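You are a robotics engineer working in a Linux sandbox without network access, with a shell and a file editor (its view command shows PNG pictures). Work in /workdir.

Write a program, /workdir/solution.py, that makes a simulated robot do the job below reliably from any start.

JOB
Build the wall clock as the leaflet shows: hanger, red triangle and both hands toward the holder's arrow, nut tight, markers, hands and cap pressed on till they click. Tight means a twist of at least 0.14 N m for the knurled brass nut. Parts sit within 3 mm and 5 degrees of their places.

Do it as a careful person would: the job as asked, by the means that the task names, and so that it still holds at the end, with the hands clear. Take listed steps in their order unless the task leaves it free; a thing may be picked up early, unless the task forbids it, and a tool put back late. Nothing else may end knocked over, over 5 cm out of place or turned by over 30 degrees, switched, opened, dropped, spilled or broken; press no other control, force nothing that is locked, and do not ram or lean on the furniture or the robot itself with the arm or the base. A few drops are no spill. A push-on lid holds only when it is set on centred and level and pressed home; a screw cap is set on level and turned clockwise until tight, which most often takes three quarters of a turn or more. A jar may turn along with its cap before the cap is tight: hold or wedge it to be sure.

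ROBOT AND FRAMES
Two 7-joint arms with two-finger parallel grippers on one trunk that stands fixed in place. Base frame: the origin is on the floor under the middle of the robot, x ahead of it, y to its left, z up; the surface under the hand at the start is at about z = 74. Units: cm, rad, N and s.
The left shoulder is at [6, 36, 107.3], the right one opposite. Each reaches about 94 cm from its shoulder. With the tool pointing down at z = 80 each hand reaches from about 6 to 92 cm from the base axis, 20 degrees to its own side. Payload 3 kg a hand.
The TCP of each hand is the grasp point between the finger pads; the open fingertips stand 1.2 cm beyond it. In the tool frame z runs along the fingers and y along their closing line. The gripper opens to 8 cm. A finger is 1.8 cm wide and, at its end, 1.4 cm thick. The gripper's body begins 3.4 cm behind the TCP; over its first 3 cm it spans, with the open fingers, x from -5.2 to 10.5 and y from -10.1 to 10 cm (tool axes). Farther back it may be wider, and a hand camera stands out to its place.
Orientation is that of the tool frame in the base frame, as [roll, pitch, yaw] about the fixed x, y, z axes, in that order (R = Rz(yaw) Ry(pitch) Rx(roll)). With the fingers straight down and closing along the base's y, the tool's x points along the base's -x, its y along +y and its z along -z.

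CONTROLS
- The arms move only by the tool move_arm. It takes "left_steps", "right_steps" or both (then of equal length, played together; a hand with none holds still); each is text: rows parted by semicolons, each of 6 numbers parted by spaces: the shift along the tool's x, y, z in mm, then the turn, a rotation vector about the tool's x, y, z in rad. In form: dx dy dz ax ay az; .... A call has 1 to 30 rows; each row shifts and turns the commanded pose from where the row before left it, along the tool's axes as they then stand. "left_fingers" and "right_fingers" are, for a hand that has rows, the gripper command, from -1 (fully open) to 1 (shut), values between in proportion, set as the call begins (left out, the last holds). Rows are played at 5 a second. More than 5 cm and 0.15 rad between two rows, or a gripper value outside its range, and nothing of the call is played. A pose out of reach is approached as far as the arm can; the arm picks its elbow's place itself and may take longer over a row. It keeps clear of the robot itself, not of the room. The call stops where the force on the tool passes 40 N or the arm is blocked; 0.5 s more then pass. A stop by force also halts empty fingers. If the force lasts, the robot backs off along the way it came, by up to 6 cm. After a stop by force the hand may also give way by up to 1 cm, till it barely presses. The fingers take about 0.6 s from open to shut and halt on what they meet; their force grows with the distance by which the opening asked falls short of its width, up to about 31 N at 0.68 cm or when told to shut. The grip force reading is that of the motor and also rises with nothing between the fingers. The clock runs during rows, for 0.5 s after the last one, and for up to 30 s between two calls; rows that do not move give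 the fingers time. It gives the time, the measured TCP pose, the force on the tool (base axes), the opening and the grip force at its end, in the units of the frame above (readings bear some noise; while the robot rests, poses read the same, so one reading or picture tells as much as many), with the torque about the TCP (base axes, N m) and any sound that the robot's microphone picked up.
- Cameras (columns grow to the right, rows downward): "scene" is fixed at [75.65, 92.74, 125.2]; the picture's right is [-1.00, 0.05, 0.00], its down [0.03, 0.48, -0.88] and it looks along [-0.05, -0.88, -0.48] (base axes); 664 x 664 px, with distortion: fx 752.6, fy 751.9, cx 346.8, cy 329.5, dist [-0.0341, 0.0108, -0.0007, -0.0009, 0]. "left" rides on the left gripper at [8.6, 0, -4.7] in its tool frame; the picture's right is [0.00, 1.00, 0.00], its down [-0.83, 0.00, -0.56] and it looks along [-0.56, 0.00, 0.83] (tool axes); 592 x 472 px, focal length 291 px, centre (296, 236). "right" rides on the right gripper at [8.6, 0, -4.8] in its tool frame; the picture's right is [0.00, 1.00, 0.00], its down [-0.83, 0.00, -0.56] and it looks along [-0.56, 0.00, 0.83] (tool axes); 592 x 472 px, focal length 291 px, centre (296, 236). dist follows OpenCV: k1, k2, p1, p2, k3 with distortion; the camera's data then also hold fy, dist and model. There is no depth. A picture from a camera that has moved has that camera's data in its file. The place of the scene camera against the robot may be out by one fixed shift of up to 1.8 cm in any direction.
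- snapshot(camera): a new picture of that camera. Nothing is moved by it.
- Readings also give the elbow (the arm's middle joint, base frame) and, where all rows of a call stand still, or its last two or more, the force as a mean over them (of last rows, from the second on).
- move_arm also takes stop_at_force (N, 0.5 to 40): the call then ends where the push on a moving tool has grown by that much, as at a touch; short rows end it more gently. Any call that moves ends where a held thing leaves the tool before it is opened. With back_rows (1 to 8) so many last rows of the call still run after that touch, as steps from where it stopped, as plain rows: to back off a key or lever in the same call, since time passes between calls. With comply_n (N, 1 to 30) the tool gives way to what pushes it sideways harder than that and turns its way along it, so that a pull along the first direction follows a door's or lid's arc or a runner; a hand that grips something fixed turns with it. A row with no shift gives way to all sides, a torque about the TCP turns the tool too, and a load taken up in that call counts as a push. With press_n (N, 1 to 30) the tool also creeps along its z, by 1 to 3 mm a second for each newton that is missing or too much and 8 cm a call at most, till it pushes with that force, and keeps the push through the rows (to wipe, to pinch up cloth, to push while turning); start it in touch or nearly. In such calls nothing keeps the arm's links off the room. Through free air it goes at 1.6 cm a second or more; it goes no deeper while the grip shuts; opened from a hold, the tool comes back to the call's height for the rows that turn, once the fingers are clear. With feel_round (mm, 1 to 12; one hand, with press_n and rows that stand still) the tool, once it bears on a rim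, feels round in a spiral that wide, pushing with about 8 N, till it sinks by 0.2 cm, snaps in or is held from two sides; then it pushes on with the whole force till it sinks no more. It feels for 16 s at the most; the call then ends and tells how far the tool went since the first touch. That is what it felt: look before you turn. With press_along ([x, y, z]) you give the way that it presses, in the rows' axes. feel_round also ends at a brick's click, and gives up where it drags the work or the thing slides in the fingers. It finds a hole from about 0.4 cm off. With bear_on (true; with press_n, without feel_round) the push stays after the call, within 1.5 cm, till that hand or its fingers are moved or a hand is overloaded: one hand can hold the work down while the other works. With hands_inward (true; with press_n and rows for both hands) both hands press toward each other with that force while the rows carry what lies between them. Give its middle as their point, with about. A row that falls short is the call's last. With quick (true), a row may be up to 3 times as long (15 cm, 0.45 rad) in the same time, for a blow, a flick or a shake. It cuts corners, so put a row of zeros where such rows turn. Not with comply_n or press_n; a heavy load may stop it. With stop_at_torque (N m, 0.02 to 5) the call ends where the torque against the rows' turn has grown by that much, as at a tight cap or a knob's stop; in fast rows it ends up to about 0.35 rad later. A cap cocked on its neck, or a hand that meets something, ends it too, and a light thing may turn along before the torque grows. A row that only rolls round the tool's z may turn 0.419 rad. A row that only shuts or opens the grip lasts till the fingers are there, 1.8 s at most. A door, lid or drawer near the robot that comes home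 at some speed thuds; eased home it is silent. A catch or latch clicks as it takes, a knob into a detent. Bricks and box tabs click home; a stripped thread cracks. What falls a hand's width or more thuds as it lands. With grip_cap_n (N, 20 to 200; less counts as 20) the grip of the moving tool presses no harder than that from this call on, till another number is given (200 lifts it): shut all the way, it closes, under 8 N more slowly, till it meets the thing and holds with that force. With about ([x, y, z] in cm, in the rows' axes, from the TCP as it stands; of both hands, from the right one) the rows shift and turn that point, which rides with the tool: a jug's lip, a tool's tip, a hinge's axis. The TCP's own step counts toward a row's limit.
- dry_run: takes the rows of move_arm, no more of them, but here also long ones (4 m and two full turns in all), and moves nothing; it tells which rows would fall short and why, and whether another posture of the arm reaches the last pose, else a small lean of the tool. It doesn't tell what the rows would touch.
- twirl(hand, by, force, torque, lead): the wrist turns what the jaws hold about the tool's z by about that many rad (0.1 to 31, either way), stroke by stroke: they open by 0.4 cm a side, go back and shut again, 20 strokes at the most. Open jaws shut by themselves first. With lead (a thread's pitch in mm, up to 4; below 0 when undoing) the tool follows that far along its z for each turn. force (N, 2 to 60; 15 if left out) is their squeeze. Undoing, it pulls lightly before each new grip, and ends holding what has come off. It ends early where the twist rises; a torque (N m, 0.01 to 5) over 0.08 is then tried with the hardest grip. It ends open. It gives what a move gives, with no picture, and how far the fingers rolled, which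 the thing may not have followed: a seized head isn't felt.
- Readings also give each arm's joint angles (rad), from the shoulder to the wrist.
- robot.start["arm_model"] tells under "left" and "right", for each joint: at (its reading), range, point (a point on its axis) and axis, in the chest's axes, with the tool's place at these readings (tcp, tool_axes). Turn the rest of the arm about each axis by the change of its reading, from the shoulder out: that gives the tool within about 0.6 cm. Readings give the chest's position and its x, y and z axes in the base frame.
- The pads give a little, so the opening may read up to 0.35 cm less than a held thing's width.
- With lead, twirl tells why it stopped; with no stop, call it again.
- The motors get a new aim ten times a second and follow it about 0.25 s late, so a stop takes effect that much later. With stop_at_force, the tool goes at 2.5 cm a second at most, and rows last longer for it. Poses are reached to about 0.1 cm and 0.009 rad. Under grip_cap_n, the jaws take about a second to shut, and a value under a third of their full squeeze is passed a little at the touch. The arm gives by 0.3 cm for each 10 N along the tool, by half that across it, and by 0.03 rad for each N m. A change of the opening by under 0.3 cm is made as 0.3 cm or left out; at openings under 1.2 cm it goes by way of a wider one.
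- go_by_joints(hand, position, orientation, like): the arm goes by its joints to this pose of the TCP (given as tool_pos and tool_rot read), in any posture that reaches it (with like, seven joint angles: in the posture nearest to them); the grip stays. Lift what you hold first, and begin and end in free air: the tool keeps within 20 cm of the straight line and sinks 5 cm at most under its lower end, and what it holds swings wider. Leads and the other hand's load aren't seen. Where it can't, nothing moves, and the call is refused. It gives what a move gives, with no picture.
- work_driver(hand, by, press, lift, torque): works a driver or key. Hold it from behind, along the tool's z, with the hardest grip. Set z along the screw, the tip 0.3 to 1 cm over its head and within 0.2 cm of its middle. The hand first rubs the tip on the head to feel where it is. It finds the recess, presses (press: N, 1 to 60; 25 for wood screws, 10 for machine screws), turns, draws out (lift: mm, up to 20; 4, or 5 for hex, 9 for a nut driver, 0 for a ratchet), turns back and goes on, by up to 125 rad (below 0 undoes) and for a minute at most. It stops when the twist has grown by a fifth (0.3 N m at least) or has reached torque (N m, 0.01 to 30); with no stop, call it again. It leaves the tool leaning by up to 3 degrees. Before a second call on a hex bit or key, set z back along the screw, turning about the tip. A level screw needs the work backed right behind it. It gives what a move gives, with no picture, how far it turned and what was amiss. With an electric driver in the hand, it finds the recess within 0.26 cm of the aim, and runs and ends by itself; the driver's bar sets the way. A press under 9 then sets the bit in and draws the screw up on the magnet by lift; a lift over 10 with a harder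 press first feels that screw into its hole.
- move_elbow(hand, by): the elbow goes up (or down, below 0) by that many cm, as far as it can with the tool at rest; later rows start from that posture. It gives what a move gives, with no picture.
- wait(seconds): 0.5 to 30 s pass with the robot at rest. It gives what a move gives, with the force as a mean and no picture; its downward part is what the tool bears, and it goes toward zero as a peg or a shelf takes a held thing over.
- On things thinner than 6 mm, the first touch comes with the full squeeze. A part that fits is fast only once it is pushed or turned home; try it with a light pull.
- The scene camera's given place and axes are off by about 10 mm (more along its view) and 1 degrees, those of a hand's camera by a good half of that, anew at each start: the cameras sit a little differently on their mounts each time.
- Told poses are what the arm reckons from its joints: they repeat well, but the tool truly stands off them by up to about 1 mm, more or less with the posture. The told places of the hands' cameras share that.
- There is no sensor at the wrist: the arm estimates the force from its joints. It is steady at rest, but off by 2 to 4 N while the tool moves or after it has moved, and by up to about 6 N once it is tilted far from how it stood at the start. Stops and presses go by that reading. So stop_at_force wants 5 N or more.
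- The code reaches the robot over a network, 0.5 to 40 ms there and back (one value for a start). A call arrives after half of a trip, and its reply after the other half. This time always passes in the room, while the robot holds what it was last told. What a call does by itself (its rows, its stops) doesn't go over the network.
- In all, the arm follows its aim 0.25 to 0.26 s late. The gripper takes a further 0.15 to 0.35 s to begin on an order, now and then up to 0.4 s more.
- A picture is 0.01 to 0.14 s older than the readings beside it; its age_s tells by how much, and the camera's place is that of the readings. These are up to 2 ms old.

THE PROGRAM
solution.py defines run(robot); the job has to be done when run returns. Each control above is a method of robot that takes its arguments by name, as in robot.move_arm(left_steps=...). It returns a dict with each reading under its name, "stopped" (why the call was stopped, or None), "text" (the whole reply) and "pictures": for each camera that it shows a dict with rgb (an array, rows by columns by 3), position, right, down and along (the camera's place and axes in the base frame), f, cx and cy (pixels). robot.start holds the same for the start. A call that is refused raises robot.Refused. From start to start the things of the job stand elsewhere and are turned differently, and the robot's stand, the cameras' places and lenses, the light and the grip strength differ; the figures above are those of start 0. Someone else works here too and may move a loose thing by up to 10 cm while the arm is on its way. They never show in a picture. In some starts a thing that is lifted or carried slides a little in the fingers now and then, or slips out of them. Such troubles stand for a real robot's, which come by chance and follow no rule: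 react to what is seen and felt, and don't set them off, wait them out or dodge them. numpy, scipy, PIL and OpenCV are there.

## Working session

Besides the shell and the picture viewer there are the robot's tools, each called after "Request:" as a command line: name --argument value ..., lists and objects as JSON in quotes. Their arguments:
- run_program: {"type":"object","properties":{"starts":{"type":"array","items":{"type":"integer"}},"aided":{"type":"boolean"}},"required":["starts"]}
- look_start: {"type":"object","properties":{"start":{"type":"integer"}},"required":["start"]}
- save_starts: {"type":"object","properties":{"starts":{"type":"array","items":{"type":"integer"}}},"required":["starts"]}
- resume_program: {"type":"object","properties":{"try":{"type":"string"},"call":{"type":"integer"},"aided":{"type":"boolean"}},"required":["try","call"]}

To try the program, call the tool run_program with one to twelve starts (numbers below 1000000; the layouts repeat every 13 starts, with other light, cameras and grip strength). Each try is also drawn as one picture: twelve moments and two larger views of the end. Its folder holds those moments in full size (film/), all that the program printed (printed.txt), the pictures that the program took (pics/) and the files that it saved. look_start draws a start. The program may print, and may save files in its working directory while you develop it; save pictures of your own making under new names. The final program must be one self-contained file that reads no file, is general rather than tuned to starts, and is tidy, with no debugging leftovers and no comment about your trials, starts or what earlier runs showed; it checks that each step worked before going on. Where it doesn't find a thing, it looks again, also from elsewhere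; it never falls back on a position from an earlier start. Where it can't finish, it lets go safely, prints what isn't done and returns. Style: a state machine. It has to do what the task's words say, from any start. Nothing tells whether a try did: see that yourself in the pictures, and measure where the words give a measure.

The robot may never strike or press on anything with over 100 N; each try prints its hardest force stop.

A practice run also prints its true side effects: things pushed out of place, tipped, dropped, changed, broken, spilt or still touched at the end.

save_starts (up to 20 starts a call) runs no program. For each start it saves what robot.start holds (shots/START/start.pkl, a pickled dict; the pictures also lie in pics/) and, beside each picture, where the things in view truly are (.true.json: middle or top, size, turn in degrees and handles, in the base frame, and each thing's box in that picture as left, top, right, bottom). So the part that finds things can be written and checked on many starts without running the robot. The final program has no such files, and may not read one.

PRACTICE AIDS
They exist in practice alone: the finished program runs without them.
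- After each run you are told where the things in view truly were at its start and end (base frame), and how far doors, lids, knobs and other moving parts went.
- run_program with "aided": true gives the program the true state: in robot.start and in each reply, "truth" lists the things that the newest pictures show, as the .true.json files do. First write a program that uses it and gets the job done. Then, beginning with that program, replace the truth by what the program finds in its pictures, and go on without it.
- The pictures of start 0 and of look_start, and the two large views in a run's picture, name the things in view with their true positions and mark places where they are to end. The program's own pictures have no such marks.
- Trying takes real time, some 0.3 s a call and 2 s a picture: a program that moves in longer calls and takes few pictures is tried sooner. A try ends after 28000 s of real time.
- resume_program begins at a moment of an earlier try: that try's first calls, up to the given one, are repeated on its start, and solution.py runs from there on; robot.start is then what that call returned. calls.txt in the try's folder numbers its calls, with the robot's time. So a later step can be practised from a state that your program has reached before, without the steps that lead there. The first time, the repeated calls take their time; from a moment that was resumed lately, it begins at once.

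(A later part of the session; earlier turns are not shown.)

View /workdir/tmp/a.png

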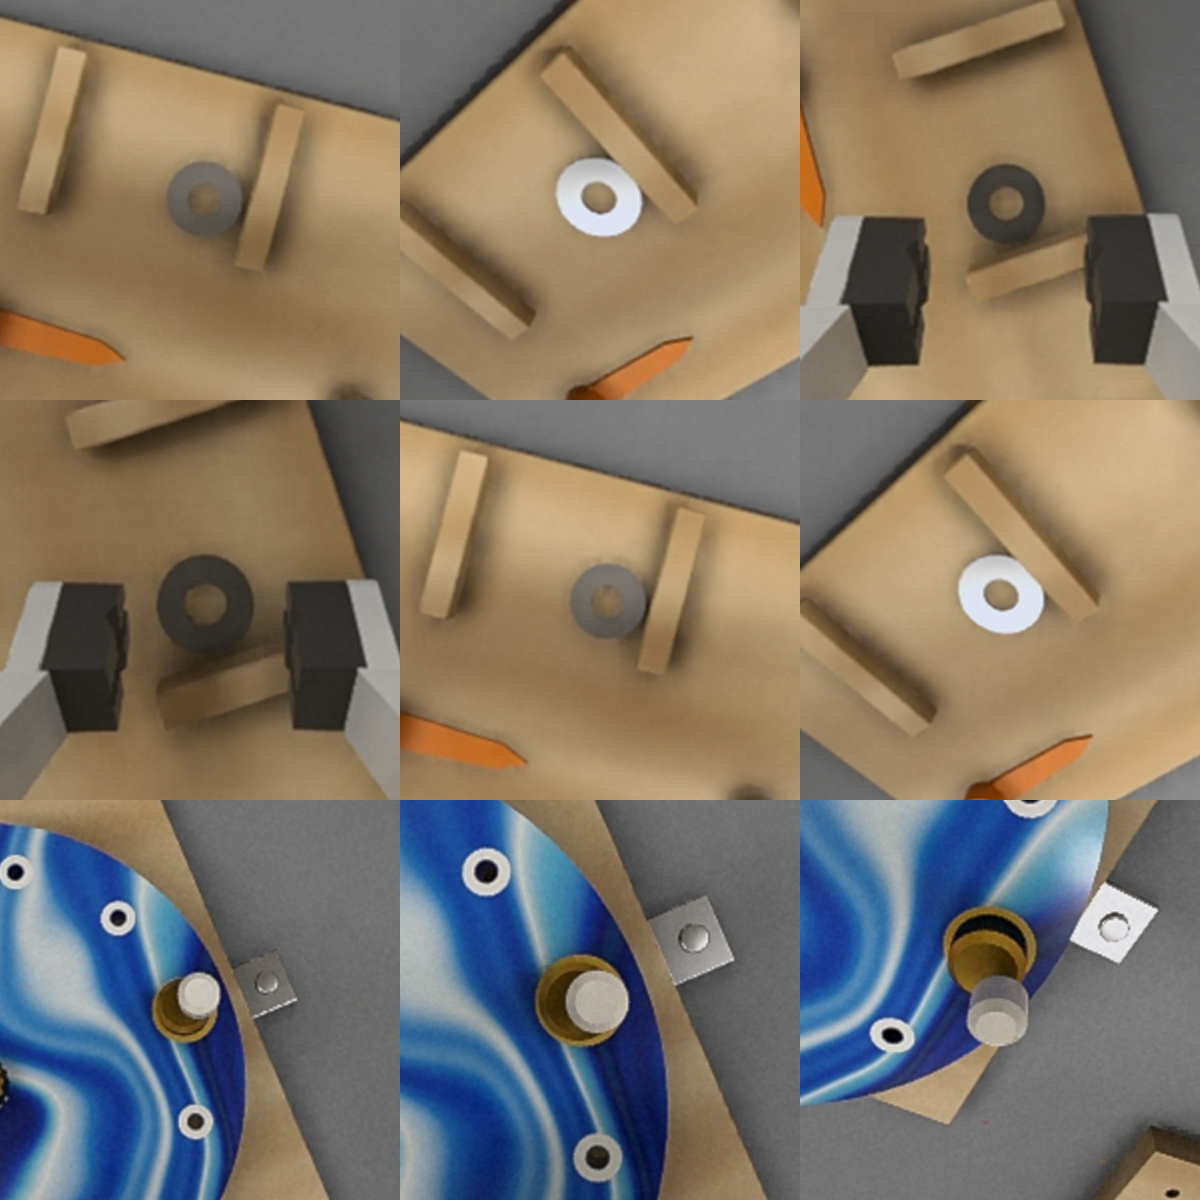

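```bash
cd /workdir; ls; wc -l src/*.py; cat mk.py
```

```text
final_050.py
final_072.py
mk.py
pics
runs
shots
solution.py
src
src_bak_043
src_bak_072
src_old
start0
tmp
   134 src/dev.py
    93 src/p1_geometry.py
    94 src/p2_shapes.py
   161 src/p3_kit.py
   296 src/p4_vision.py
   187 src/p5_find.py
   430 src/p6_arms.py
   388 src/p7_plan.py
   697 src/p8_job.py
  2480 total
import sys,glob,base64,re
# mk.py [final] [stop=..] [resume=43.22:1279:stopword,...] [extra=file]
A=dict(a.split('=') if '=' in a else (a,1) for a in sys.argv[1:])
s=''.join(open(f).read() for f in sorted(glob.glob('/workdir/src/p*.py')))
if 'final' not in A:
    r={}
    for case in A['resume'].split(',') if 'resume' in A else []:
        run,call,stop=(case.split(':')+[''])[:3]; a=run.split('.')
        d=glob.glob('/workdir/runs/%03d_start%s'%(int(a[0]),a[1]))[0]
        t=float(re.search(r'call %d t ([\d.]+)'%int(call),open(d+'/log.txt').read())[1])
        r[t]=(stop or A.get('stop'),base64.b64encode(open(d+'/state%04d.pkl'%int(call),'rb').read()))
    s+='\nSTOP=%r\nRESUMES=%r\n'%(A.get('stop'),r)+open('/workdir/src/dev.py').read()
    if 'extra' in A: s+=open(A['extra']).read()
compile(s,'solution','exec'); open('/workdir/solution.py','w').write(s); print(len(s.split('\n')),'lines')
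```

```bash
cd /workdir; cat src/p7*.py
```

```text
# ------------------------------------------------------------------------ what is on the table

def prism(pose, size, top, bottom=0.0, rounding=0.0):
    """An upright solid: x, y, yaw, half length, half width, corner radius, bottom and top."""
    return [pose[0], pose[1], pose[5], size[0] / 2, size[1] / 2, rounding, pose[2] + bottom, pose[2] + top]


def pillar(place, radius, top, bottom=0.0):
    return prism(level(place), (2 * radius, 2 * radius), top, bottom, radius)


def part_solids(part, pose):
    solids = [pillar(pose, part.radius, SHAFT_TIP if part.body else part.height)]
    if part.blade:
        solids.append(prism(level(on(pose, (part.blade / 2, 0, 0)), pose[5]), (part.blade, 1.0), 0.25))
    if part.body:
        solids.append(prism(pose, (2 * part.body, 2 * part.body), MOVEMENT_TOP))
    return solids


class Room:
    """Solids that stand on the table."""

    def __init__(self, solids):
        self.solids = np.array([prism(np.zeros(6), (999, 999), 0, -9), *solids])
        self.bottoms, self.tops = self.solids[:, 6], self.solids[:, 7]

    def aside(self, points):
        """How far each point lies from each solid, as seen from above."""
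        x, y, yaw, length, width, rounding = self.solids.T[:6]
        dx, dy = points[:, :1] - x, points[:, 1:2] - y
        along = np.abs(dx * np.cos(yaw) + dy * np.sin(yaw)) - length + rounding
        across = np.abs(dy * np.cos(yaw) - dx * np.sin(yaw)) - width + rounding
        return beyond(along, across) - rounding

    def clearance(self, balls):
        z = balls[:, 2:3]
        return (beyond(self.aside(balls), np.maximum(self.bottoms - z, z - self.tops)) - balls[:, 3:]).min()

    def dip(self, balls):
        """How far some balls that reach into the ground must rise to be clear of it."""
        lift = 0.0
        for _ in range(4):
            clearance = self.clearance(balls + [0, 0, lift, 0])
            if clearance >= 0 or lift > 1.4:
                break
            lift += 0.01 - clearance
        return lift

    def headroom(self, balls, margin):
        """How far some balls must rise to pass over everything near them."""
        near = self.aside(balls) < balls[:, 3:] + margin
        return (np.where(near, self.tops, 0).max(1) + margin + balls[:, 3] - balls[:, 2]).max()

    def tallest(self, place, reach):
        return self.tops[self.aside(np.array([place]))[0] < reach].max()

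    def floors(self, place, reach):
        """The heights of the broad surfaces within reach of a place."""
        aside = self.aside(np.array([place]))[0]
        buried = max(self.tops[(aside < -reach) & (self.bottoms < 1)])
        broad = (aside < reach) & (self.solids[:, 3:5].min(1) > 2) & (self.tops >= buried)
        return np.unique(self.tops[broad].round(1))

    def hover(self, part, pose):
        """How far a part lies over the nearest floor, or under it; a pin may be in a hole."""
        lows = [on(pose, part.hull)[:, 2].min(), *([pose[2]] if tilt_of(pose) < 0.2 else [])]
        return min((low - floor for low in lows for floor in self.floors(pose, part.extent)), key=abs)

    def bodies(self, floor):
        """The corners of the solids that rise above a floor."""
        ring = circle(1.0)[:, :2]
        for x, y, yaw, length, width, rounding, bottom, top in self.solids[self.tops > floor + 0.3]:
            outline = np.sign(ring.round(6)) * [length - rounding, width - rounding] + (rounding + 0.1) * ring
            corners = np.c_[outline, np.zeros(len(ring))]
            yield np.vstack([on(level((x, y, z), yaw), corners) for z in (max(bottom, floor), top)])


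def beyond(a, b):
    """The signed distance from a corner, given those from its two sides."""
    return np.hypot(np.maximum(a, 0), np.maximum(b, 0)) + np.minimum(np.maximum(a, b), 0)


class Bench:
    """The poses of the things as they were last seen."""

    def __init__(self):
        self.holder = self.stand = self.dial = None
        self.movement = None              # once it is in its pocket
        self.dial_on = False
        self.trays = {}
        self.stock = {}                   # by kind, the parts that wait to be picked
        self.fitted = []                  # (part, hole) of what is on the dial

    @property
    def filled(self):
        return [hole for _, hole in self.fitted if hole is not None]

    def seat(self, part, hole=None):
        """Where a part is to end."""
        if self.dial_on:
            place = on(self.dial, np.zeros(3) if hole is None else HOLES[hole]) + (part.seat - DIAL_SEAT) * UP
            return level(place, self.holder[5] + wrap(self.dial[5] - self.holder[5]) / 2)
        foot = on(self.holder, POCKET) if self.movement is None else self.movement[:3]
        return level(foot + (part.seat - POCKET_FLOOR) * UP, self.holder[5])

    def dial_turn(self):
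        """The turn that the dial still needs.  The nut will take up the pocket's play clockwise."""
        return wrap(self.holder[5] - 0.6 * POCKET_PLAY - self.dial[5])

    def room(self, without=None):
        pocket = level(on(self.holder, POCKET), self.holder[5])
        solids = [prism(self.holder, HOLDER_SIZE, 0, -HOLDER_TOP), prism(moved(pocket, up=-POCKET_FLOOR), CLAMPS, 0.25),
                  *(pillar(place - POCKET_FLOOR * UP, 0.5, 0.5) for place in on(self.holder, SCREWS)),
                  prism(pocket, (POCKET_WIDTH,) * 2, POCKET_WALL - POCKET_FLOOR),
                  *(pillar(place, 0.65, POST_TOP - POCKET_FLOOR) for place in on(self.holder, POSTS))]
        if self.dial is not None:
            solids += [pillar(self.dial, DIAL_RADIUS, 0, -DIAL_THICK),
                       pillar(self.stand, STAND_RADIUS, -DIAL_THICK, -DIAL_STAND)]
        for tray, pose in self.trays.items():
            solids += [prism(pose, tray.size, 0, -tray.top)]
            solids += [prism(level(on(pose, bar), pose[5]), BAR, 0, -bar[2]) for bar in tray.bars]
        parts = [(part, pose) for part, poses in self.stock.items() for pose in poses if pose is not without]
        parts += [(part, self.seat(part, hole)) for part, hole in self.fitted]
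        parts += [] if self.movement is None else [(MOVEMENT, self.movement)]
        return Room(solids + [solid for part, pose in parts for solid in part_solids(part, pose)])

    def sight(self, view):
        """Measures the topmost of holder, movement and dial, and returns whether it is seen in place."""
        if self.dial_on:
            name, shape, z, spread = "dial", dial_shape(self.filled), DIAL_SEAT, (0.3, 0.3, 0.1, 0.003, 0.003, 0.05)
        elif self.movement is not None:
            name, shape, z, spread = "movement", IN_POCKET, POCKET_FLOOR, (0.3, 0.3, 0.01, 0, 0, 0.05)
        else:
            name, shape, z, spread = "holder", HOLDER, HOLDER_TOP, (0.1, 0.1, 0.05, 0, 0, 0)
        before = getattr(self, name)
        pose, support = fit([view], shape, level((*before[:2], z), before[5]), spread, ROUGH)
        seen = support > (0.45 if gap(pose, before) < 0.2 else 0.7)
        if seen:
            setattr(self, name, pose)
        return seen

    def dial_height(self, view):
        spread = (0.2, 0.2, 0.5, 0.003, 0.003, 0.03)
        return fit([view], dial_shape(self.filled), self.dial, spread, (12,) + ROUGH)[0][2]

    def take_stock(self, view, tray):
        """Notes where a tray and its parts are, and returns whether it is seen."""
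        found = find_stock(view, tray, view.middle(tray.top), 30)
        if found is not None:
            self.trays[tray] = found[0]
            self.stock.update(found[1])
        return found is not None

    def strays(self, views, part, place, radius, fine=False):
        """How a part may lie loose near a place: (pose, score) for each ground and tilt, the likeliest first."""
        room, found = self.room(), []
        lookalikes = [on(self.dial, HOLES[k] + circle(1.25 if k in GOLD_HOLES else 0.7)) for k in range(12)]
        if part.colour in ("white", "steel"):
            tab = np.array([(x, y, 0.25 - POCKET_FLOOR) for x, y in rectangle(2.7, 2.7)])
            lookalikes += [on(self.holder, screw + tab) for screw in SCREWS]
        extent = 2.0 if part.pointer and not fine else None
        for floor in room.floors(place, radius):
            poses = resting_poses(part, np.r_[place[:2], floor], fine)
            ledge = part.flat and any(floor + 0.3 < top < floor + 1.6 for top in room.floors(place, radius))
            for over in (0, 1.3) if ledge else (0,):      # it may lie behind a low edge, or lean on it
                blind = [view.without([*room.bodies(floor + over), *lookalikes]) for view in views]
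                found += [(pose, score) for pose, score in rank(blind, part, poses, radius, extent)
                          if score > 0.1 and floor in room.floors(pose, part.extent)]
        kinds = {}
        for pose, score in sorted(found, key=lambda stray: -stray[1]):
            kinds.setdefault((round(pose[2], 1), round(tilt_of(pose), 1)), (pose, score))
        return list(kinds.values())

    def suspects(self, view, part, spot):
        """The places round a spot where a part seems to lie, the likeliest first."""
        tiles = [spot + (x, y, 0) for x, y in product((-9, -3, 3, 9), repeat=2)]
        found = [stray for tile in tiles for stray in self.strays([view], part, tile, 3.3)[:1]]
        places = [pose for pose, score in sorted(found, key=lambda stray: -stray[1]) if score > 0.2]
        return [place for k, place in enumerate(places) if all(gap(place, other) > 1.5 for other in places[:k])]


# ----------------------------------------------------------------------------------- planning

SPINS = np.arange(-12, 12) * np.pi / 12
PART_LEAN = 0.35                          # shows the held part and its seat well
SEAT_LEANS = (-0.25, 1.25)
TABLE_LEANS = np.linspace(-0.55, 0.84, 9)
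SPARE_PLACES = [np.array([x, y, 0.0]) for x in range(63, 85, 3) for y in range(-42, 49, 3)]
SEATED_LINES = np.radians([62, 69])       # of the cradle at the holder: in reach, clear of its posts


@dataclass
class Grasp:
    hold: Hold
    pose: np.ndarray                      # the part's
    hand: np.ndarray
    way: np.ndarray                       # from there to where the hand comes from and leaves
    opening: float
    grazing: bool                         # the fingertips go down to the ground


def pinches(part, pose):
    """Ways to take a part between the pads: cost, the hand's pose, and the width there."""
    if tilt_of(pose) > 0.25 and not part.blade:
        pose = np.r_[pose[:5], bearing(pose[3:5]) - np.pi / 2]
    axes, upright = thing_axes(pose), tilt_of(pose) < 0.25 or part.body
    waist = part.height / 2 + (part.height / 2 - 0.45 * min(part.bite, part.height)) * np.sign(axes[2, 2] + 0.5)
    for spin in SPINS if abs(axes[2, 2]) > 0.9 else np.arange(-36, 36) * np.pi / 36:
        for lean in PART_LEAN + np.arange(-45, 45) * 0.07:
            own = axes @ hand_axes(spin, lean)
            over_blade = part.blade and abs(np.sin(spin)) > 0.2
            if own[2, 2] > -0.35 or abs(own[2, 1]) > 0.45 or over_blade and abs(lean) > 1.0:
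                continue
            if upright and abs(lean) < 0.65 or over_blade or part.body:
                place = on(pose, (part.height - part.bite + tip_depth(lean)) * UP)
            else:
                place = on(pose, waist * UP) - 0.55 * own[:, 2]
            if (on(pose, (part.blade, 0, 0)) - place) @ own[:, 2] < -2.9:      # it would meet the gripper's body
                continue
            cost = abs(lean - PART_LEAN * (not part.body)) + 2 * abs(own[2, 1])
            cost += 0.1 * abs(abs(spin) - np.pi / 4) * bool(part.pointer)
            yield cost, np.r_[place, attitude(own)], 2 * part.radius
    if abs(axes[2, 2]) < 0.3:             # on its side it can also be taken end to end, or by its blade
        spots = [(4, (0, 0, (part.height - part.pin) / 2), part.height + part.pin)]
        spots += [(6, (share * part.blade, 0, 0.1), 0.1) for share in (0.45, 0.75) if part.pointer]
        for (cost, spot, width), side, lean, aside in product(spots, (-1, 1), TABLE_LEANS, (0, -0.45, 0.45)):
            hand = hand_pose(on(pose, spot), bearing(axes[:, 2]) + side * np.pi / 2, lean, (aside, 0, 0.55))
            yield cost + abs(lean) + abs(aside), hand, width


def grasps(room, arms, part, pose, enough=np.inf):
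    """The pinches that an arm reaches and that touch nothing else, the best first."""
    found, most_lift = [], max(0.55, part.bite - part.height + 0.3) + 0.8 * part.flat * np.sin(tilt_of(pose))
    for cost, hand, width in pinches(part, pose):
        own = hand_axes(*hand[3:])
        for extra, slack, way in ((0, 1.3, 2 * UP), (0.2, 0.6, 2 * UP), (0.5, 0.6, -4 * own[:, 2])):
            balls = hand_balls(hand, width + slack)
            lift = room.dip(balls[FINGERTIPS])
            grazing = bool(room.clearance(balls[FINGERTIPS] - [0, 0, 0.1, 0]) < 0)
            passing = np.vstack([balls + np.r_[shift + lift * UP, 0] for shift in (0, way / 2, way, way + 3 * UP)]
                                + [hand_balls(moved(hand, up=lift + 0.05), width)[FINGERTIPS]])
            if lift < most_lift and room.clearance(passing) >= 0:
                if grazing and part.flat:         # it takes the pads' very ends, or their corners, right at its middle
                    cost = 6 * min(abs(hand[4]), 0.1 + abs(abs(hand[4]) - 0.6))
                cost += 3 * max(0, 0.25 - room.clearance(passing + [0, 0, 0.25, 0]))
                for arm in arms:
                    wound = arm.wound(moved(hand, up=lift))
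                    if arm.reaches(wound) and arm.reaches(moved(wound, way, up=3)):
                        grasp = Grasp(Hold(arm, part, width, wound, pose), pose, wound, way, width + slack, grazing)
                        twist = arm.sign * (wound[3] - arm.outward(wound)) - np.pi / 2 * bool(part.body)
                        found.append((cost + extra + lift + 0.03 * abs(twist) + 0.1 * arms.index(arm), grasp))
                break
        if len(found) >= enough:
            break
    return [grasp for _, grasp in sorted(found, key=lambda choice: choice[0])]


def placements(room, hold, seats):
    """The holes, and poses of the hand, that would set a held part on."""
    arm, part = hold.arm, hold.part
    hidden = part.pointer and abs(hold.spin) > 1.15       # its blade, by the fingers
    if SEAT_LEANS[0] < hold.lean < SEAT_LEANS[1] and abs(hold.axes[1, 2]) < 0.3 and not hidden:
        for turn, (hole, seat) in product(sorted(SPINS, key=abs)[:1 if part.blade else None], seats.items()):
            hand = hold.hand_for(moved(seat, up=part.sink[1]), arm.outward(seat) + turn)
            if arm.reaches(hand) and room.clearance(hand_balls(hand, hold.width + 0.9)) >= 0:
                yield hole, hand


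def repeats(hand, tried):
    """How often a pose of the hand was tried before."""
    return sum(gap(hand, other) < 1 and abs(wrap(hand[3] - other[3])) < 0.6 for other in tried)


def choose_grasp(room, arms, part, pose, seats, tried):
    """A grasp that leads to a seat or, failing that, one with which the part can be laid down better, if any."""
    choices = sorted(grasps(room, arms, part, pose), key=lambda grasp: repeats(grasp.hand, tried))
    direct = ((grasp, hand) for grasp in choices for _, hand in islice(placements(room, grasp.hold, seats), 1))
    for grasp, hand in islice(direct, 12):
        if grasp.hold.arm.could_go(moved(grasp.hand, up=8), grasp.hand, moved(hand, up=4), hand):
            return grasp
    for grasp in choices[:24]:
        if grasp.hold.arm.could_go(moved(grasp.hand, up=8), grasp.hand):
            return grasp
    return None


def passable(room, arm, stations):
    """Whether a hand with shut fingers has room, and its arm the reach, for some poses."""
    return all(arm.reaches(at) and room.clearance(hand_balls(at, 0)) >= 0 for at in stations) \
        and arm.could_go(moved(stations[0], up=4), stations[0], stations[-1])


def choose_drag(room, arms, part, pose):
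    """For a part that can't be pinched: an arm, its pose with a fingertip on the part, and a shift into the open."""
    hull = on(pose, part.hull)
    body = hull[part.hull[:, 0] < part.radius + 0.1]
    top = body[body[:, 2] > body[:, 2].max() - 0.1].mean(0)
    under = (room.aside(np.array([top]))[0] < 0) & (room.tops < top[2])       # it may lean on a low edge
    floor = max(hull[:, 2].min(), room.tops[under].max())
    walls, options = room.tops > floor + 0.15, []
    for length, way in product((2.0, 4.0, 7.0), SPINS[::2]):
        shift = length * heading(way)
        spaces = np.array([room.aside(hull + share * shift)[:, walls].min(0) for share in np.linspace(0, 1, 9)])
        ground = room.tops[(room.aside(np.array([top + shift]))[0] < -1) & ~walls].max()
        if np.all(spaces > np.minimum(spaces[0], 0) - 0.05) and ground > floor - 0.15:
            pinchable = bool(grasps(room, arms, part, moved(pose, shift), 1))
            options.append((min(room.aside(body + shift)[:, walls].min(), 3) - 0.1 * length + 5 * pinchable, shift))
    for _, shift in sorted(options, key=lambda option: -option[0]):
        for lean, turn, arm in product((0, 0.3, 0.55, 0.8), sorted(SPINS[::2], key=abs), arms):
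            hand = arm.wound(hand_pose(top + 0.4 * UP, arm.outward(top) + turn, lean, (-0.5 * bool(lean), 0, 0.8)))
            stations = [moved(hand, share * shift, up) for share in (0, 0.5, 1) for up in (0.05, 1.5, 4)]
            if passable(room, arm, stations):
                return arm, hand, shift
    raise Trouble(f"the {part.name} can't be reached")


def choose_shove(room, arms, part, pose):
    """For a clock hand on edge, given room: an arm, its pose beside the hub, and the shift that tips it upright."""
    axis, hull = thing_axes(pose)[:, 2], on(pose, part.hull)
    shift, walls = -2.4 * heading(bearing(axis)), room.tops > hull[:, 2].min() + 0.3
    free = all(np.all(room.aside(hull + share * shift)[:, walls] > 0) for share in (0.3, 0.6, 0.9))
    if part.pointer and abs(axis[2]) < 0.5 and free:
        start = on(pose, part.height * UP) - 0.5 * shift + (0.3 + tip_depth(0)) * UP
        for arm, turn in product(arms, (0, np.pi)):
            hand = arm.wound(hand_pose(start, bearing(axis) + turn))
            stations = [moved(hand, share * shift, up) for share in (0, 0.5, 1) for up in (0, 1.5, 4)]
            if passable(room, arm, stations):
                return arm, hand, shift
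    return None


def resting_place(room, hold, attempt):
    """The hand's pose that lays a held part on free table: as upright as it will stay, and easy to take again."""
    arm, part, now, options = hold.arm, hold.part, hold.arm.pose, []
    steady = part.rests[1] if part.pin else 0.0           # set on its pin, a marker would topple and roll
    crowding = [(room.tallest(place, part.extent + 4), room.tallest(place, 12)) for place in SPARE_PLACES]
    free = [(place, far) for place, (near, far) in zip(SPARE_PLACES, crowding) if near < 0.1]
    leans = [*TABLE_LEANS, *np.clip([hold.lean - steady, hold.lean + steady], *TABLE_LEANS[[0, -1]])]
    for lean, roll in product(leans, (0, -0.35, 0.35)):
        axes = hand_axes(0, lean, roll) @ hold.axes
        tilt, low = np.arccos(np.clip(axes[2, 2], -1, 1)), (part.hull @ axes[2]).min()
        for (place, crowd), azimuth in product(free, now[3] + SPINS[::3]):
            top = azimuth + bearing(axes[:, 2])
            astray = abs(wrap(top - arm.outward(place) - arm.sign * (1.6, 0.5, 3.3)[attempt % 3]))
            cost = 3 * abs(tilt - steady) + abs(roll) + 0.05 * abs(azimuth - now[3]) + 0.5 * np.sin(tilt) * astray
            cost += 0.05 * crowd + 0.01 * gap(place, now) + 0.05 * max(0, gap(place, arm.shoulder) - 64)
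            options.append((cost, place - low * UP, azimuth, lean, roll, top if tilt > 0.6 else None))
    for _, place, azimuth, lean, roll, top in sorted(options, key=lambda option: option[0]):
        if top is not None and room.tallest(place + 8 * heading(top), 6) > 0.1:  # the next grasp's camera goes there
            continue
        hand = arm.wound(hand_pose(place, azimuth, lean, hold.place, roll))
        balls = hand_balls(hand, hold.width + 1.3)
        lift = room.dip(balls[FINGERTIPS])
        if lift < 0.35 and room.clearance(balls + [0, 0, lift, 0]) >= 0 and arm.reaches(hand) \
                and arm.could_go(moved(hand, up=4), hand):
            return moved(hand, up=lift)
    raise Trouble(f"there is no place to lay the {part.name} down")


def low_route(room, hold, goal):
    """A way that carries a held part low, so that it would not fall far."""
    way = hold.arm.route(hold.arm.pose, goal, 1.8)
    heights = []
    for hand in way:
        pose, extent = hold.pose_at(hand), hold.part.extent + 0.5
        low = on(pose, hold.part.hull)[:, 2].min()
        balls = np.vstack([hand_balls(hand, hold.width), [*pose[:2], low + extent, extent]])
        heights.append(hand[2] + max(room.headroom(balls, 1.0), 3.0 - low))
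    way[:, 2] = maximum_filter1d(heights, 3)
    way[-1, 2] = max(way[-1, 2], goal[2])
    return [*way, goal]


def dial_grasp(arms, dial, turn):
    """How far to push the dial toward the right hand first, and the cradle that takes it there."""
    toward = -heading(arms[1].outward(dial))
    lines = np.arange(0.5, bearing(-toward) + 0.6, 0.02)
    for push in np.r_[0, np.arange(0.6, 6.7, 0.2)]:
        for lean in (Cradle.LEAN, 0.62, 0.7, 0.76, 0.82, 0.87):
            cradles = [Cradle(arms, dial[:3] + push * toward, line, lean) for line in lines]
            cradles = [cradle for cradle in cradles
                       if all(arm.stretch(cradle.pose(arm, up=up)) <= FULL_STRETCH for arm in arms for up in (0, 3))]
            if cradles:
                return push * toward, min(cradles, key=lambda cradle: abs(cradle.line + turn - SEATED_LINES.mean()))
    raise Trouble("the dial is out of reach")
```

```bash
cd /workdir; cat src/p8*.py | head -380
```

```text
# -------------------------------------------------------------------------- the state machine

# Views of the holder for calibration: azimuth from the arm's own, distance, lean, roll, aside.
CALIBRATION_VIEWS = {
    "left": [(-0.3, 22, 0.35, 0.3, 0), (0, 24, 0.8, 0, -0.2), (0, 20, 0.4, 0, 0), (0, 28, 0.1, 0, 0),
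             (0.8, 22, 0.3, 0, 0), (1.6, 22, 0.5, 0, 0), (1.6, 25, 0.1, -0.2, 0), (2.4, 24, 0, 0.2, 0),
             (3.14, 22, -0.2, 0, 0), (3.14, 28, 0, 0, 0)],
    "right": [(0.3, 22, 0.45, -0.3, 0), (0, 24, 0.8, 0, -0.2), (0, 20, 0.4, 0, 0), (0, 28, 0.4, 0, 0),
              (-0.8, 22, 0.4, 0.2, 0), (-1.6, 25, 0.1, 0.3, 0), (-2.4, 26, -0.2, 0.2, 0),
              (-3.14, 25, -0.35, 0, 0), (-3.14, 28, -0.2, 0, 0)]}
OVERVIEWS = {"left": [(64, 34), (70, 46), (70, 22)], "right": [(66, -10), (68, -24), (62, 2)]}
RASTER = [np.array([x, y, 0.0]) for y in (4, -18, 26, -40, 48) for x in (62, 82)]
# Offsets toward the hand's camera and across; a slide along its line of sight is hard to see.
PECKS = [(0, 0), (0, 0), (0.13, 0), (-0.13, 0), (0.26, 0), (-0.26, 0), (0, 0.1), (0, -0.1), (0.39, 0), (-0.39, 0)]
POCKET_PECKS = [(0, 0), (0, 0), *circle(0.09, count=4)[:, :2], *circle(0.17, count=6)[:, :2]]
NUT_STROKE, FREE_THREAD = 4.3, 28.0
NUT_FLATS = 1.99                          # the opening reads less where the pads lie flat on the nut
PATIENCE = 24                             # troubles that one step may have


class State(Enum):
    """Each state is the method of Job with that name; it returns the state that follows."""
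    CALIBRATE = "calibrate"
    SURVEY = "survey"
    FIND_PART = "find_part"
    PICK_PART = "pick_part"
    CARRY_PART = "carry_part"
    FIT_PART = "fit_part"
    CHECK_PART = "check_part"
    CHECK_MOVEMENT = "check_movement"
    LAY_DOWN = "lay_down"
    DRAG_PART = "drag_part"
    TIP_PART = "tip_part"
    PRESS_MARKERS = "press_markers"
    LIFT_DIAL = "lift_dial"
    SEAT_DIAL = "seat_dial"
    PUT_BACK_DIAL = "put_back_dial"
    CHECK_DIAL = "check_dial"
    TURN_DIAL = "turn_dial"
    RUN_DOWN_NUT = "run_down_nut"
    TIGHTEN_NUT = "tighten_nut"
    INSPECT = "inspect"
    RECOVER = "recover"
    NEXT_STEP = "next_step"
    DONE = "done"


@dataclass
class Step:
    """A step of the leaflet, the state that takes it up, and what is known while it lasts."""
    name: str
    state: State
    part: Part = None
    troubles: int = 0
    hints: tuple = ()                     # where its part was last seen, the latest first
    spots: tuple = ()                     # where its part was gone for in vain
    tried: tuple = ()                     # the hand's poses so far, in grasping and in setting on
    askew: np.ndarray = None              # the part's pose where it sits badly on its seat
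    misfits: int = 0                      # how often it did so since it last lay on the table
    shoves: int = 0                       # how often it was tipped over
    holes: list = None                    # that the part may go to
    hole: int = None                      # that it is going to
    azimuth: float = 0.0                  # of the hand that sets it on
    clicked: bool = False

    def attempts(self, pose):
        return sum(gap(spot, pose) < 1.2 for spot in self.spots)


def put(part, **known):
    return [Step(part.name, State.FIND_PART, part, **known) for _ in part.holes]


def put_nut(**known):
    return [*put(NUT, **known), Step("running the nut down", State.RUN_DOWN_NUT),
            Step("aligning the dial", State.CHECK_DIAL)]


def leaflet():
    return [Step("finding the holder", State.CALIBRATE), Step("finding the parts", State.SURVEY),
            *put(MOVEMENT), *put(SPACER), Step("dial", State.LIFT_DIAL),
            *put(WASHER), *put_nut(), Step("tightening the nut", State.TIGHTEN_NUT),
            *put(GOLD), Step("pressing the gold markers", State.PRESS_MARKERS),
            *put(WHITE), Step("pressing the white markers", State.PRESS_MARKERS),
            *put(HOUR), *put(MINUTE), *put(CAP), Step("last inspection", State.INSPECT)]


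class Job:
    def __init__(self, robot):
        self.link = Link(robot)
        self.arms = self.left, self.right = Arm(self.link, "left"), Arm(self.link, "right")
        self.left.other, self.right.other = self.right, self.left
        self.bench = Bench()
        self.steps = leaflet()
        self.stale = True                 # the stock has to be looked at anew
        self.grasp = self.shove = None    # the latest that were planned
        self.hold = None                  # of the part in a hand
        self.cradle = self.first_cradle = None        # while the dial is carried, and as it was lifted
        self.unpressed = []               # (marker, hole) of those that have not clicked yet
        self.nut_turned = 0.0
        self.faults = []                  # what can't be mended

    @property
    def step(self):
        return self.steps[0]

    def run(self, state=State.CALIBRATE):
        troubles = (Trouble, self.link.robot.Refused, ValueError, cv2.error)      # the last two from a useless picture
        while state is not State.DONE:
            try:
                state = getattr(self, state.value)()
            except troubles as trouble:
                print(f"{self.step.name}: {trouble}")
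                self.step.troubles += 1
                state = State.RECOVER if self.step.troubles <= PATIENCE + 3 else State.DONE
        for arm in self.arms:
            with suppress(*troubles):
                arm.withdraw()
                arm.park()
        undone = self.faults + [step.name for step in self.steps]
        print("not done: " + ", ".join(undone) if undone else "the clock is built")

    def next_step(self):
        self.steps.pop(0)
        return self.step.state if self.steps else State.DONE

    def again(self):
        return self.step.state if self.step.troubles <= PATIENCE else State.DONE

    def recover(self):
        """Gets the hands safe after trouble, and decides where to go on."""
        step, hold = self.step, self.hold
        self.stale = True
        if self.cradle is not None:
            return State.SEAT_DIAL if step.troubles % 3 and step.troubles <= PATIENCE else State.PUT_BACK_DIAL
        if hold is not None and hold.firm:
            if self.holds_fast():
                return self.let_go(True)
            hold.arm.rise(1.5)
            return State.CARRY_PART if step.troubles % 3 and step.troubles <= PATIENCE else State.LAY_DOWN
        if hold is not None:
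            step.hints, self.hold = (hold.pose, *step.hints[:1]), None
            if step.holes and step.troubles <= PATIENCE and gap(hold.pose, self.bench.seat(step.part, step.hole)) < 1.5:
                hold.arm.rise(4)
                return State.CHECK_MOVEMENT if step.part is MOVEMENT else State.CHECK_PART
        for arm in self.arms:
            with suppress(Trouble):
                arm.withdraw()
        return self.again()

    # ------------------------------------------------------------------------------- looking

    def overviews(self, arm):
        """Views from high above the table, each from another place."""
        for x, y in OVERVIEWS[arm.side]:
            arm.alone().travel(arm.viewpoint((x, y, 0), 44, 0), opening=8)
            yield arm.look()

    def search(self, arm, finder, top):
        """Looks for a thing with a top of that height till finder(view, near, radius) sees it."""
        sightings = (finder(view, view.middle(top), 30) for view in self.overviews(arm))
        return next((pose for pose in sightings if pose is not None), None)

    def views_of(self, arm, place, distance, slant=None):
        """A view of a place from above, and one at a slant, along an azimuth or against it."""
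        room, outward = self.bench.room(), arm.outward(place)
        turn = 0.9 * arm.sign + (0 if slant is None else wrap(slant - outward - 0.9 * arm.sign, np.pi))
        for azimuth, lean in ((outward, 0.6), (outward + turn, 0.0)):
            pose = arm.viewpoint(place, distance, azimuth, lean)
            pose = pose if arm.reaches(pose) else arm.viewpoint(place, distance, azimuth + np.pi * arm.sign, lean)
            arm.alone().travel(moved(pose, up=max(0, room.headroom(hand_balls(pose, 8), 2))), opening=8, leeway=7)
            yield arm.look()

    def calibrate(self):
        """Finds the holder with each arm, and from it how the arm's camera sits."""
        for arm in self.arms:
            holder = self.search(arm, find_holder, HOLDER_TOP)
            if holder is None:
                raise Trouble("the holder is not in sight")
            mount, holder[2], views = np.r_[0, 0, holder[2] - HOLDER_TOP, 0, 0, 0], HOLDER_TOP, []
            for k, (azimuth, distance, *slant) in enumerate(CALIBRATION_VIEWS[arm.side]):
                arm.travel(arm.viewpoint(holder, distance, arm.outward(holder) + azimuth, *slant),
                           opening=(8, 5.5, 3, 1.5)[k % 4], rest=4)
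                views.append(arm.look())
            mount, holder, support = calibrate(views, holder, mount + arm.mount)
            if support < 0.7:
                raise Trouble(f"the {arm.side} camera could not be calibrated")
            if arm is self.left:
                self.bench.holder = level((*holder[:2], HOLDER_TOP), holder[5])
            arm.mount, arm.shift = mount, arm.shift + (self.bench.holder - holder)[:3]
        return State.NEXT_STEP

    def survey(self):
        for tray in (BOARD, BLOCK):
            if tray not in self.bench.trays:
                self.survey_trays(tray)
        return State.NEXT_STEP

    def survey_dial(self):
        dial, bench = self.search(self.left, find_dial, DIAL_STAND), self.bench
        if dial is None:
            raise Trouble("the dial is not in sight on its stand")
        bench.stand = dial if bench.dial is None else moved(bench.stand, (dial - bench.dial)[:3])
        bench.dial = dial

    def survey_movement(self):
        """Finds the movement from above and looks at it closely; anew, if it is gone by then."""
        self.survey_dial()
        self.bench.stock[MOVEMENT] = stock = []
        for _ in range(2):
            place = None if stock else self.search(self.left, find_movement, 0)
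            pose = None if place is None else self.examine(self.left, MOVEMENT, place)
            stock += [] if pose is None else [pose]

    def survey_trays(self, wanted):
        for view in self.overviews(self.right):
            if wanted in [tray for tray in (BOARD, BLOCK) if self.bench.take_stock(view, tray)]:
                return
        raise Trouble(f"the {wanted.name} is not in sight")

    def sightings(self, part, spots, looks):
        """The poses of what looks like a loose part round some spots."""
        for spot in (np.r_[spot[:2], 0] for spot in spots):
            arm = min(self.arms, key=lambda arm: gap(arm.shoulder, spot))
            for view in islice(self.views_of(arm, spot - 3 * heading(arm.outward(spot)), 26), looks):
                poses = (self.examine(arm, part, place) for place in self.bench.suspects(view, part, spot)[:3])
                yield from (pose for pose in poses if pose is not None)

    def search_stray(self, part):
        """Looks where a part was last seen, then all over.  What could not be had before comes last."""
        step, doubtful = self.step, []
        trays = [pose for tray, pose in self.bench.trays.items() if tray is part.tray]
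        for spots, looks, trust in ((step.hints[:1], 2, 0), (step.hints[1:], 1, 5), (trays + RASTER, 1, np.inf)):
            for pose in self.sightings(part, spots, looks):
                if step.attempts(pose) < 2:
                    return pose
                doubtful.append(pose)
            if doubtful and min(map(step.attempts, doubtful)) < trust:
                return min(doubtful, key=step.attempts)
        step.troubles += 5
        raise Trouble(f"the {part.name} is nowhere in sight")

    def examine(self, arm, part, place):
        """The pose of a loose part near a place, if a close look shows one."""
        across = bearing(thing_axes(place)[:, 0]) + np.pi / 2 if part.pointer else None
        views = list(self.views_of(arm, place, 14 + 1.5 * part.extent, across))
        room, best, merit = self.bench.room(), None, 0.0
        for pose, score in self.bench.strays(views, part, place, 1.5, fine=True)[:4]:
            pose = face_hanger(views, pose) if part is MOVEMENT else pose
            if pose is not None and score > 0.25:
                pose, support = measure(views, part, pose)
                score, hover = scan(views, part, [pose], 0)[1], room.hover(part, pose)
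                worth = support + score + 0.5 * points_so(views, part, pose) - np.clip(2 * abs(hover) - 0.5, 0, 0.6)
                slim = np.sin(tilt_of(pose)) * (part is WASHER)       # edge on, it fits any straight edge
                if support > 0.6 + 0.2 * slim and score > 0.3 and worth > merit:
                    best, merit = moved(pose, up=-hover * (abs(hover) < 0.35)), worth + 0.08
        return best

    # ---------------------------------------------------------------- the parts that are pinched

    def seats(self):
        return {hole: self.bench.seat(self.step.part, hole) for hole in self.step.holes}

    def find_part(self):
        step, part, bench = self.step, self.step.part, self.bench
        pose, step.askew = step.askew, None
        step.holes = [hole for hole in part.holes if hole not in bench.filled]
        if pose is None and (self.stale or part not in bench.stock):
            if part is MOVEMENT:
                self.survey_movement()
            else:
                self.survey_trays(part.tray)
            self.stale = False
        stuck = False
        if pose is None and len(bench.stock[part]) >= len(step.holes):
            pose, step.holes = bench.stock[part][0], step.holes[:1]
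        elif pose is None:
            pose = self.search_stray(part)
            stuck = step.attempts(pose) % 4 == 3
            if part is NUT and step.hints and thing_axes(pose)[:, 2] @ thing_axes(step.hints[0])[:, 2] < 0:
                pose = turned_over(part, pose)        # it looks alike both ways up
        step.hole, step.clicked = step.holes[0], False
        step.hints, step.spots = (pose, *step.hints[:1]), (*step.spots, pose)
        arms, room = self.arms if part is MOVEMENT else self.arms[::-1], bench.room(without=pose)
        self.shove = None if stuck or step.shoves > 2 else choose_shove(room, arms, part, pose)
        if self.shove is not None:
            return State.TIP_PART
        self.grasp = None if stuck else choose_grasp(room, arms, part, pose, self.seats(), step.tried)
        if self.grasp is None:
            return State.DRAG_PART
        step.tried += (self.grasp.hand,)
        return State.PICK_PART

    def drag_part(self):
        """Draws a part into the open under a fingertip."""
        step, pose = self.step, self.step.hints[0]
        arm, hand, shift = choose_drag(self.bench.room(without=pose), self.arms, step.part, pose)
        arm.travel(moved(hand, up=1.5), opening=0, grip_cap_n=SOFT_GRIP)
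        arm.graze(hand[2], 0.5)
        arm.nudge(0.12)
        return self.stroke(arm, shift)

    def tip_part(self):
        """Tips a clock hand that stands on edge onto its underside."""
        arm, hand, shift = self.shove
        self.step.shoves += 1
        arm.travel(moved(hand, up=1.5), opening=0, grip_cap_n=SOFT_GRIP)
        arm.approach(hand)
        return self.stroke(arm, shift)

    def stroke(self, arm, shift):
        """Ends a drag or a shove, after which the part has to be found anew."""
        step, pose = self.step, self.step.hints[0]
        self.link.follow({arm: [moved(arm.pose, shift)]}, step=0.25, stop_at_force=15)
        arm.rise(4)
        arm.open(2)
        step.hints, step.troubles, self.stale = (moved(pose, shift), pose), step.troubles + 1, True
        return self.again()

    def pick_part(self):
        step, part, grasp, arm = self.step, self.step.part, self.grasp, self.grasp.hold.arm
        arm.alone().travel(moved(grasp.hand, grasp.way, up=3), opening=grasp.opening)
        views, spread = [arm.look()], (0.2, 0.2, 0.03, 0, 0, 0.1 * bool(part.blade))
        pose, support = fit(views, part.shape, grasp.pose, spread)
        if support < 0.7:
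            pose, score = scan(views, part, [grasp.pose], 1.0)
            if score < 0.2 or gap(pose, grasp.pose) > 0.7:
                raise Trouble(f"the {part.name} is no longer where it was")
        arm.go(moved(grasp.hand, grasp.way + (pose - grasp.pose)[:3]), step=1.5, rest=2)
        views.append(arm.look())
        pose, support = fit(views, part.shape, pose, spread)
        if support < 0.5:
            raise Trouble(f"the {part.name} is no longer where it was")
        hand = moved(grasp.hand, (pose - grasp.pose)[:3])
        arm.approach(moved(hand, up=0.4 * grasp.grazing))
        if grasp.grazing and arm.graze(hand[2], 0.4 * part.flat) and not part.flat:
            arm.nudge(-0.1)
        self.hold = Hold(arm, part, grasp.hold.width, arm.pose, pose)
        self.hold.shut()
        self.bench.stock[part] = [other for other in self.bench.stock[part] if other is not grasp.pose]
        self.hold.check()
        if self.holds_fast():
            return self.let_go(True)
        arm.go(moved(arm.pose, grasp.way), step=1)
        self.hold.check()
        step.spots = tuple(spot for spot in step.spots if gap(spot, pose) > 1.2)
        return State.CARRY_PART if step.misfits < 2 else State.LAY_DOWN

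    def aim(self, height, aside=(0, 0)):
        """The hand's pose that holds the part at a height above its seat."""
        seat = self.bench.seat(self.step.part, self.step.hole)
        if self.step.part.body:                   # it may have caught by its corners
            seat[5] += (0, -0.015, 0.015)[self.step.troubles % 3]
        hand = self.hold.hand_for(moved(seat, up=height), self.step.azimuth)
        return moved(hand, rotation(0, 0, hand[3]) @ (*aside, 0))

    def take_aim(self, height, aside=(0, 0)):
        """Measures the held part and its seat in one picture, and lines them up."""
        hold, lean = self.hold, self.hold.lean
        view = hold.arm.look()
        hold.look(view)
        self.bench.sight(view)
        if abs(hold.lean - lean) > 0.2:
            raise Trouble(f"the {hold.part.name} has turned in the fingers")
        hold.arm.go(self.aim(height, aside), step=0.8, rest=2)

    def above_seat(self):
        self.hold.check()
        return self.hold.pose[2] - self.bench.seat(self.step.part, self.step.hole)[2]

    def carry_part(self):
        step, hold, room = self.step, self.hold, self.bench.room()
        ways = sorted(islice(placements(room, hold, self.seats()), 24), key=lambda way: repeats(way[1], step.tried))
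        for hole, hand in ways[:6]:
            if hold.arm.could_go(moved(hand, up=4), hand):
                step.hole, step.azimuth, step.tried = hole, hand[3], (*step.tried, hand)
                hold.arm.go(*low_route(room, hold, self.aim(step.part.entry + 2)), step=2.5, rest=2)
                for height in (0.5, 0.25):
                    self.take_aim(step.part.entry + height)
                return State.FIT_PART
```

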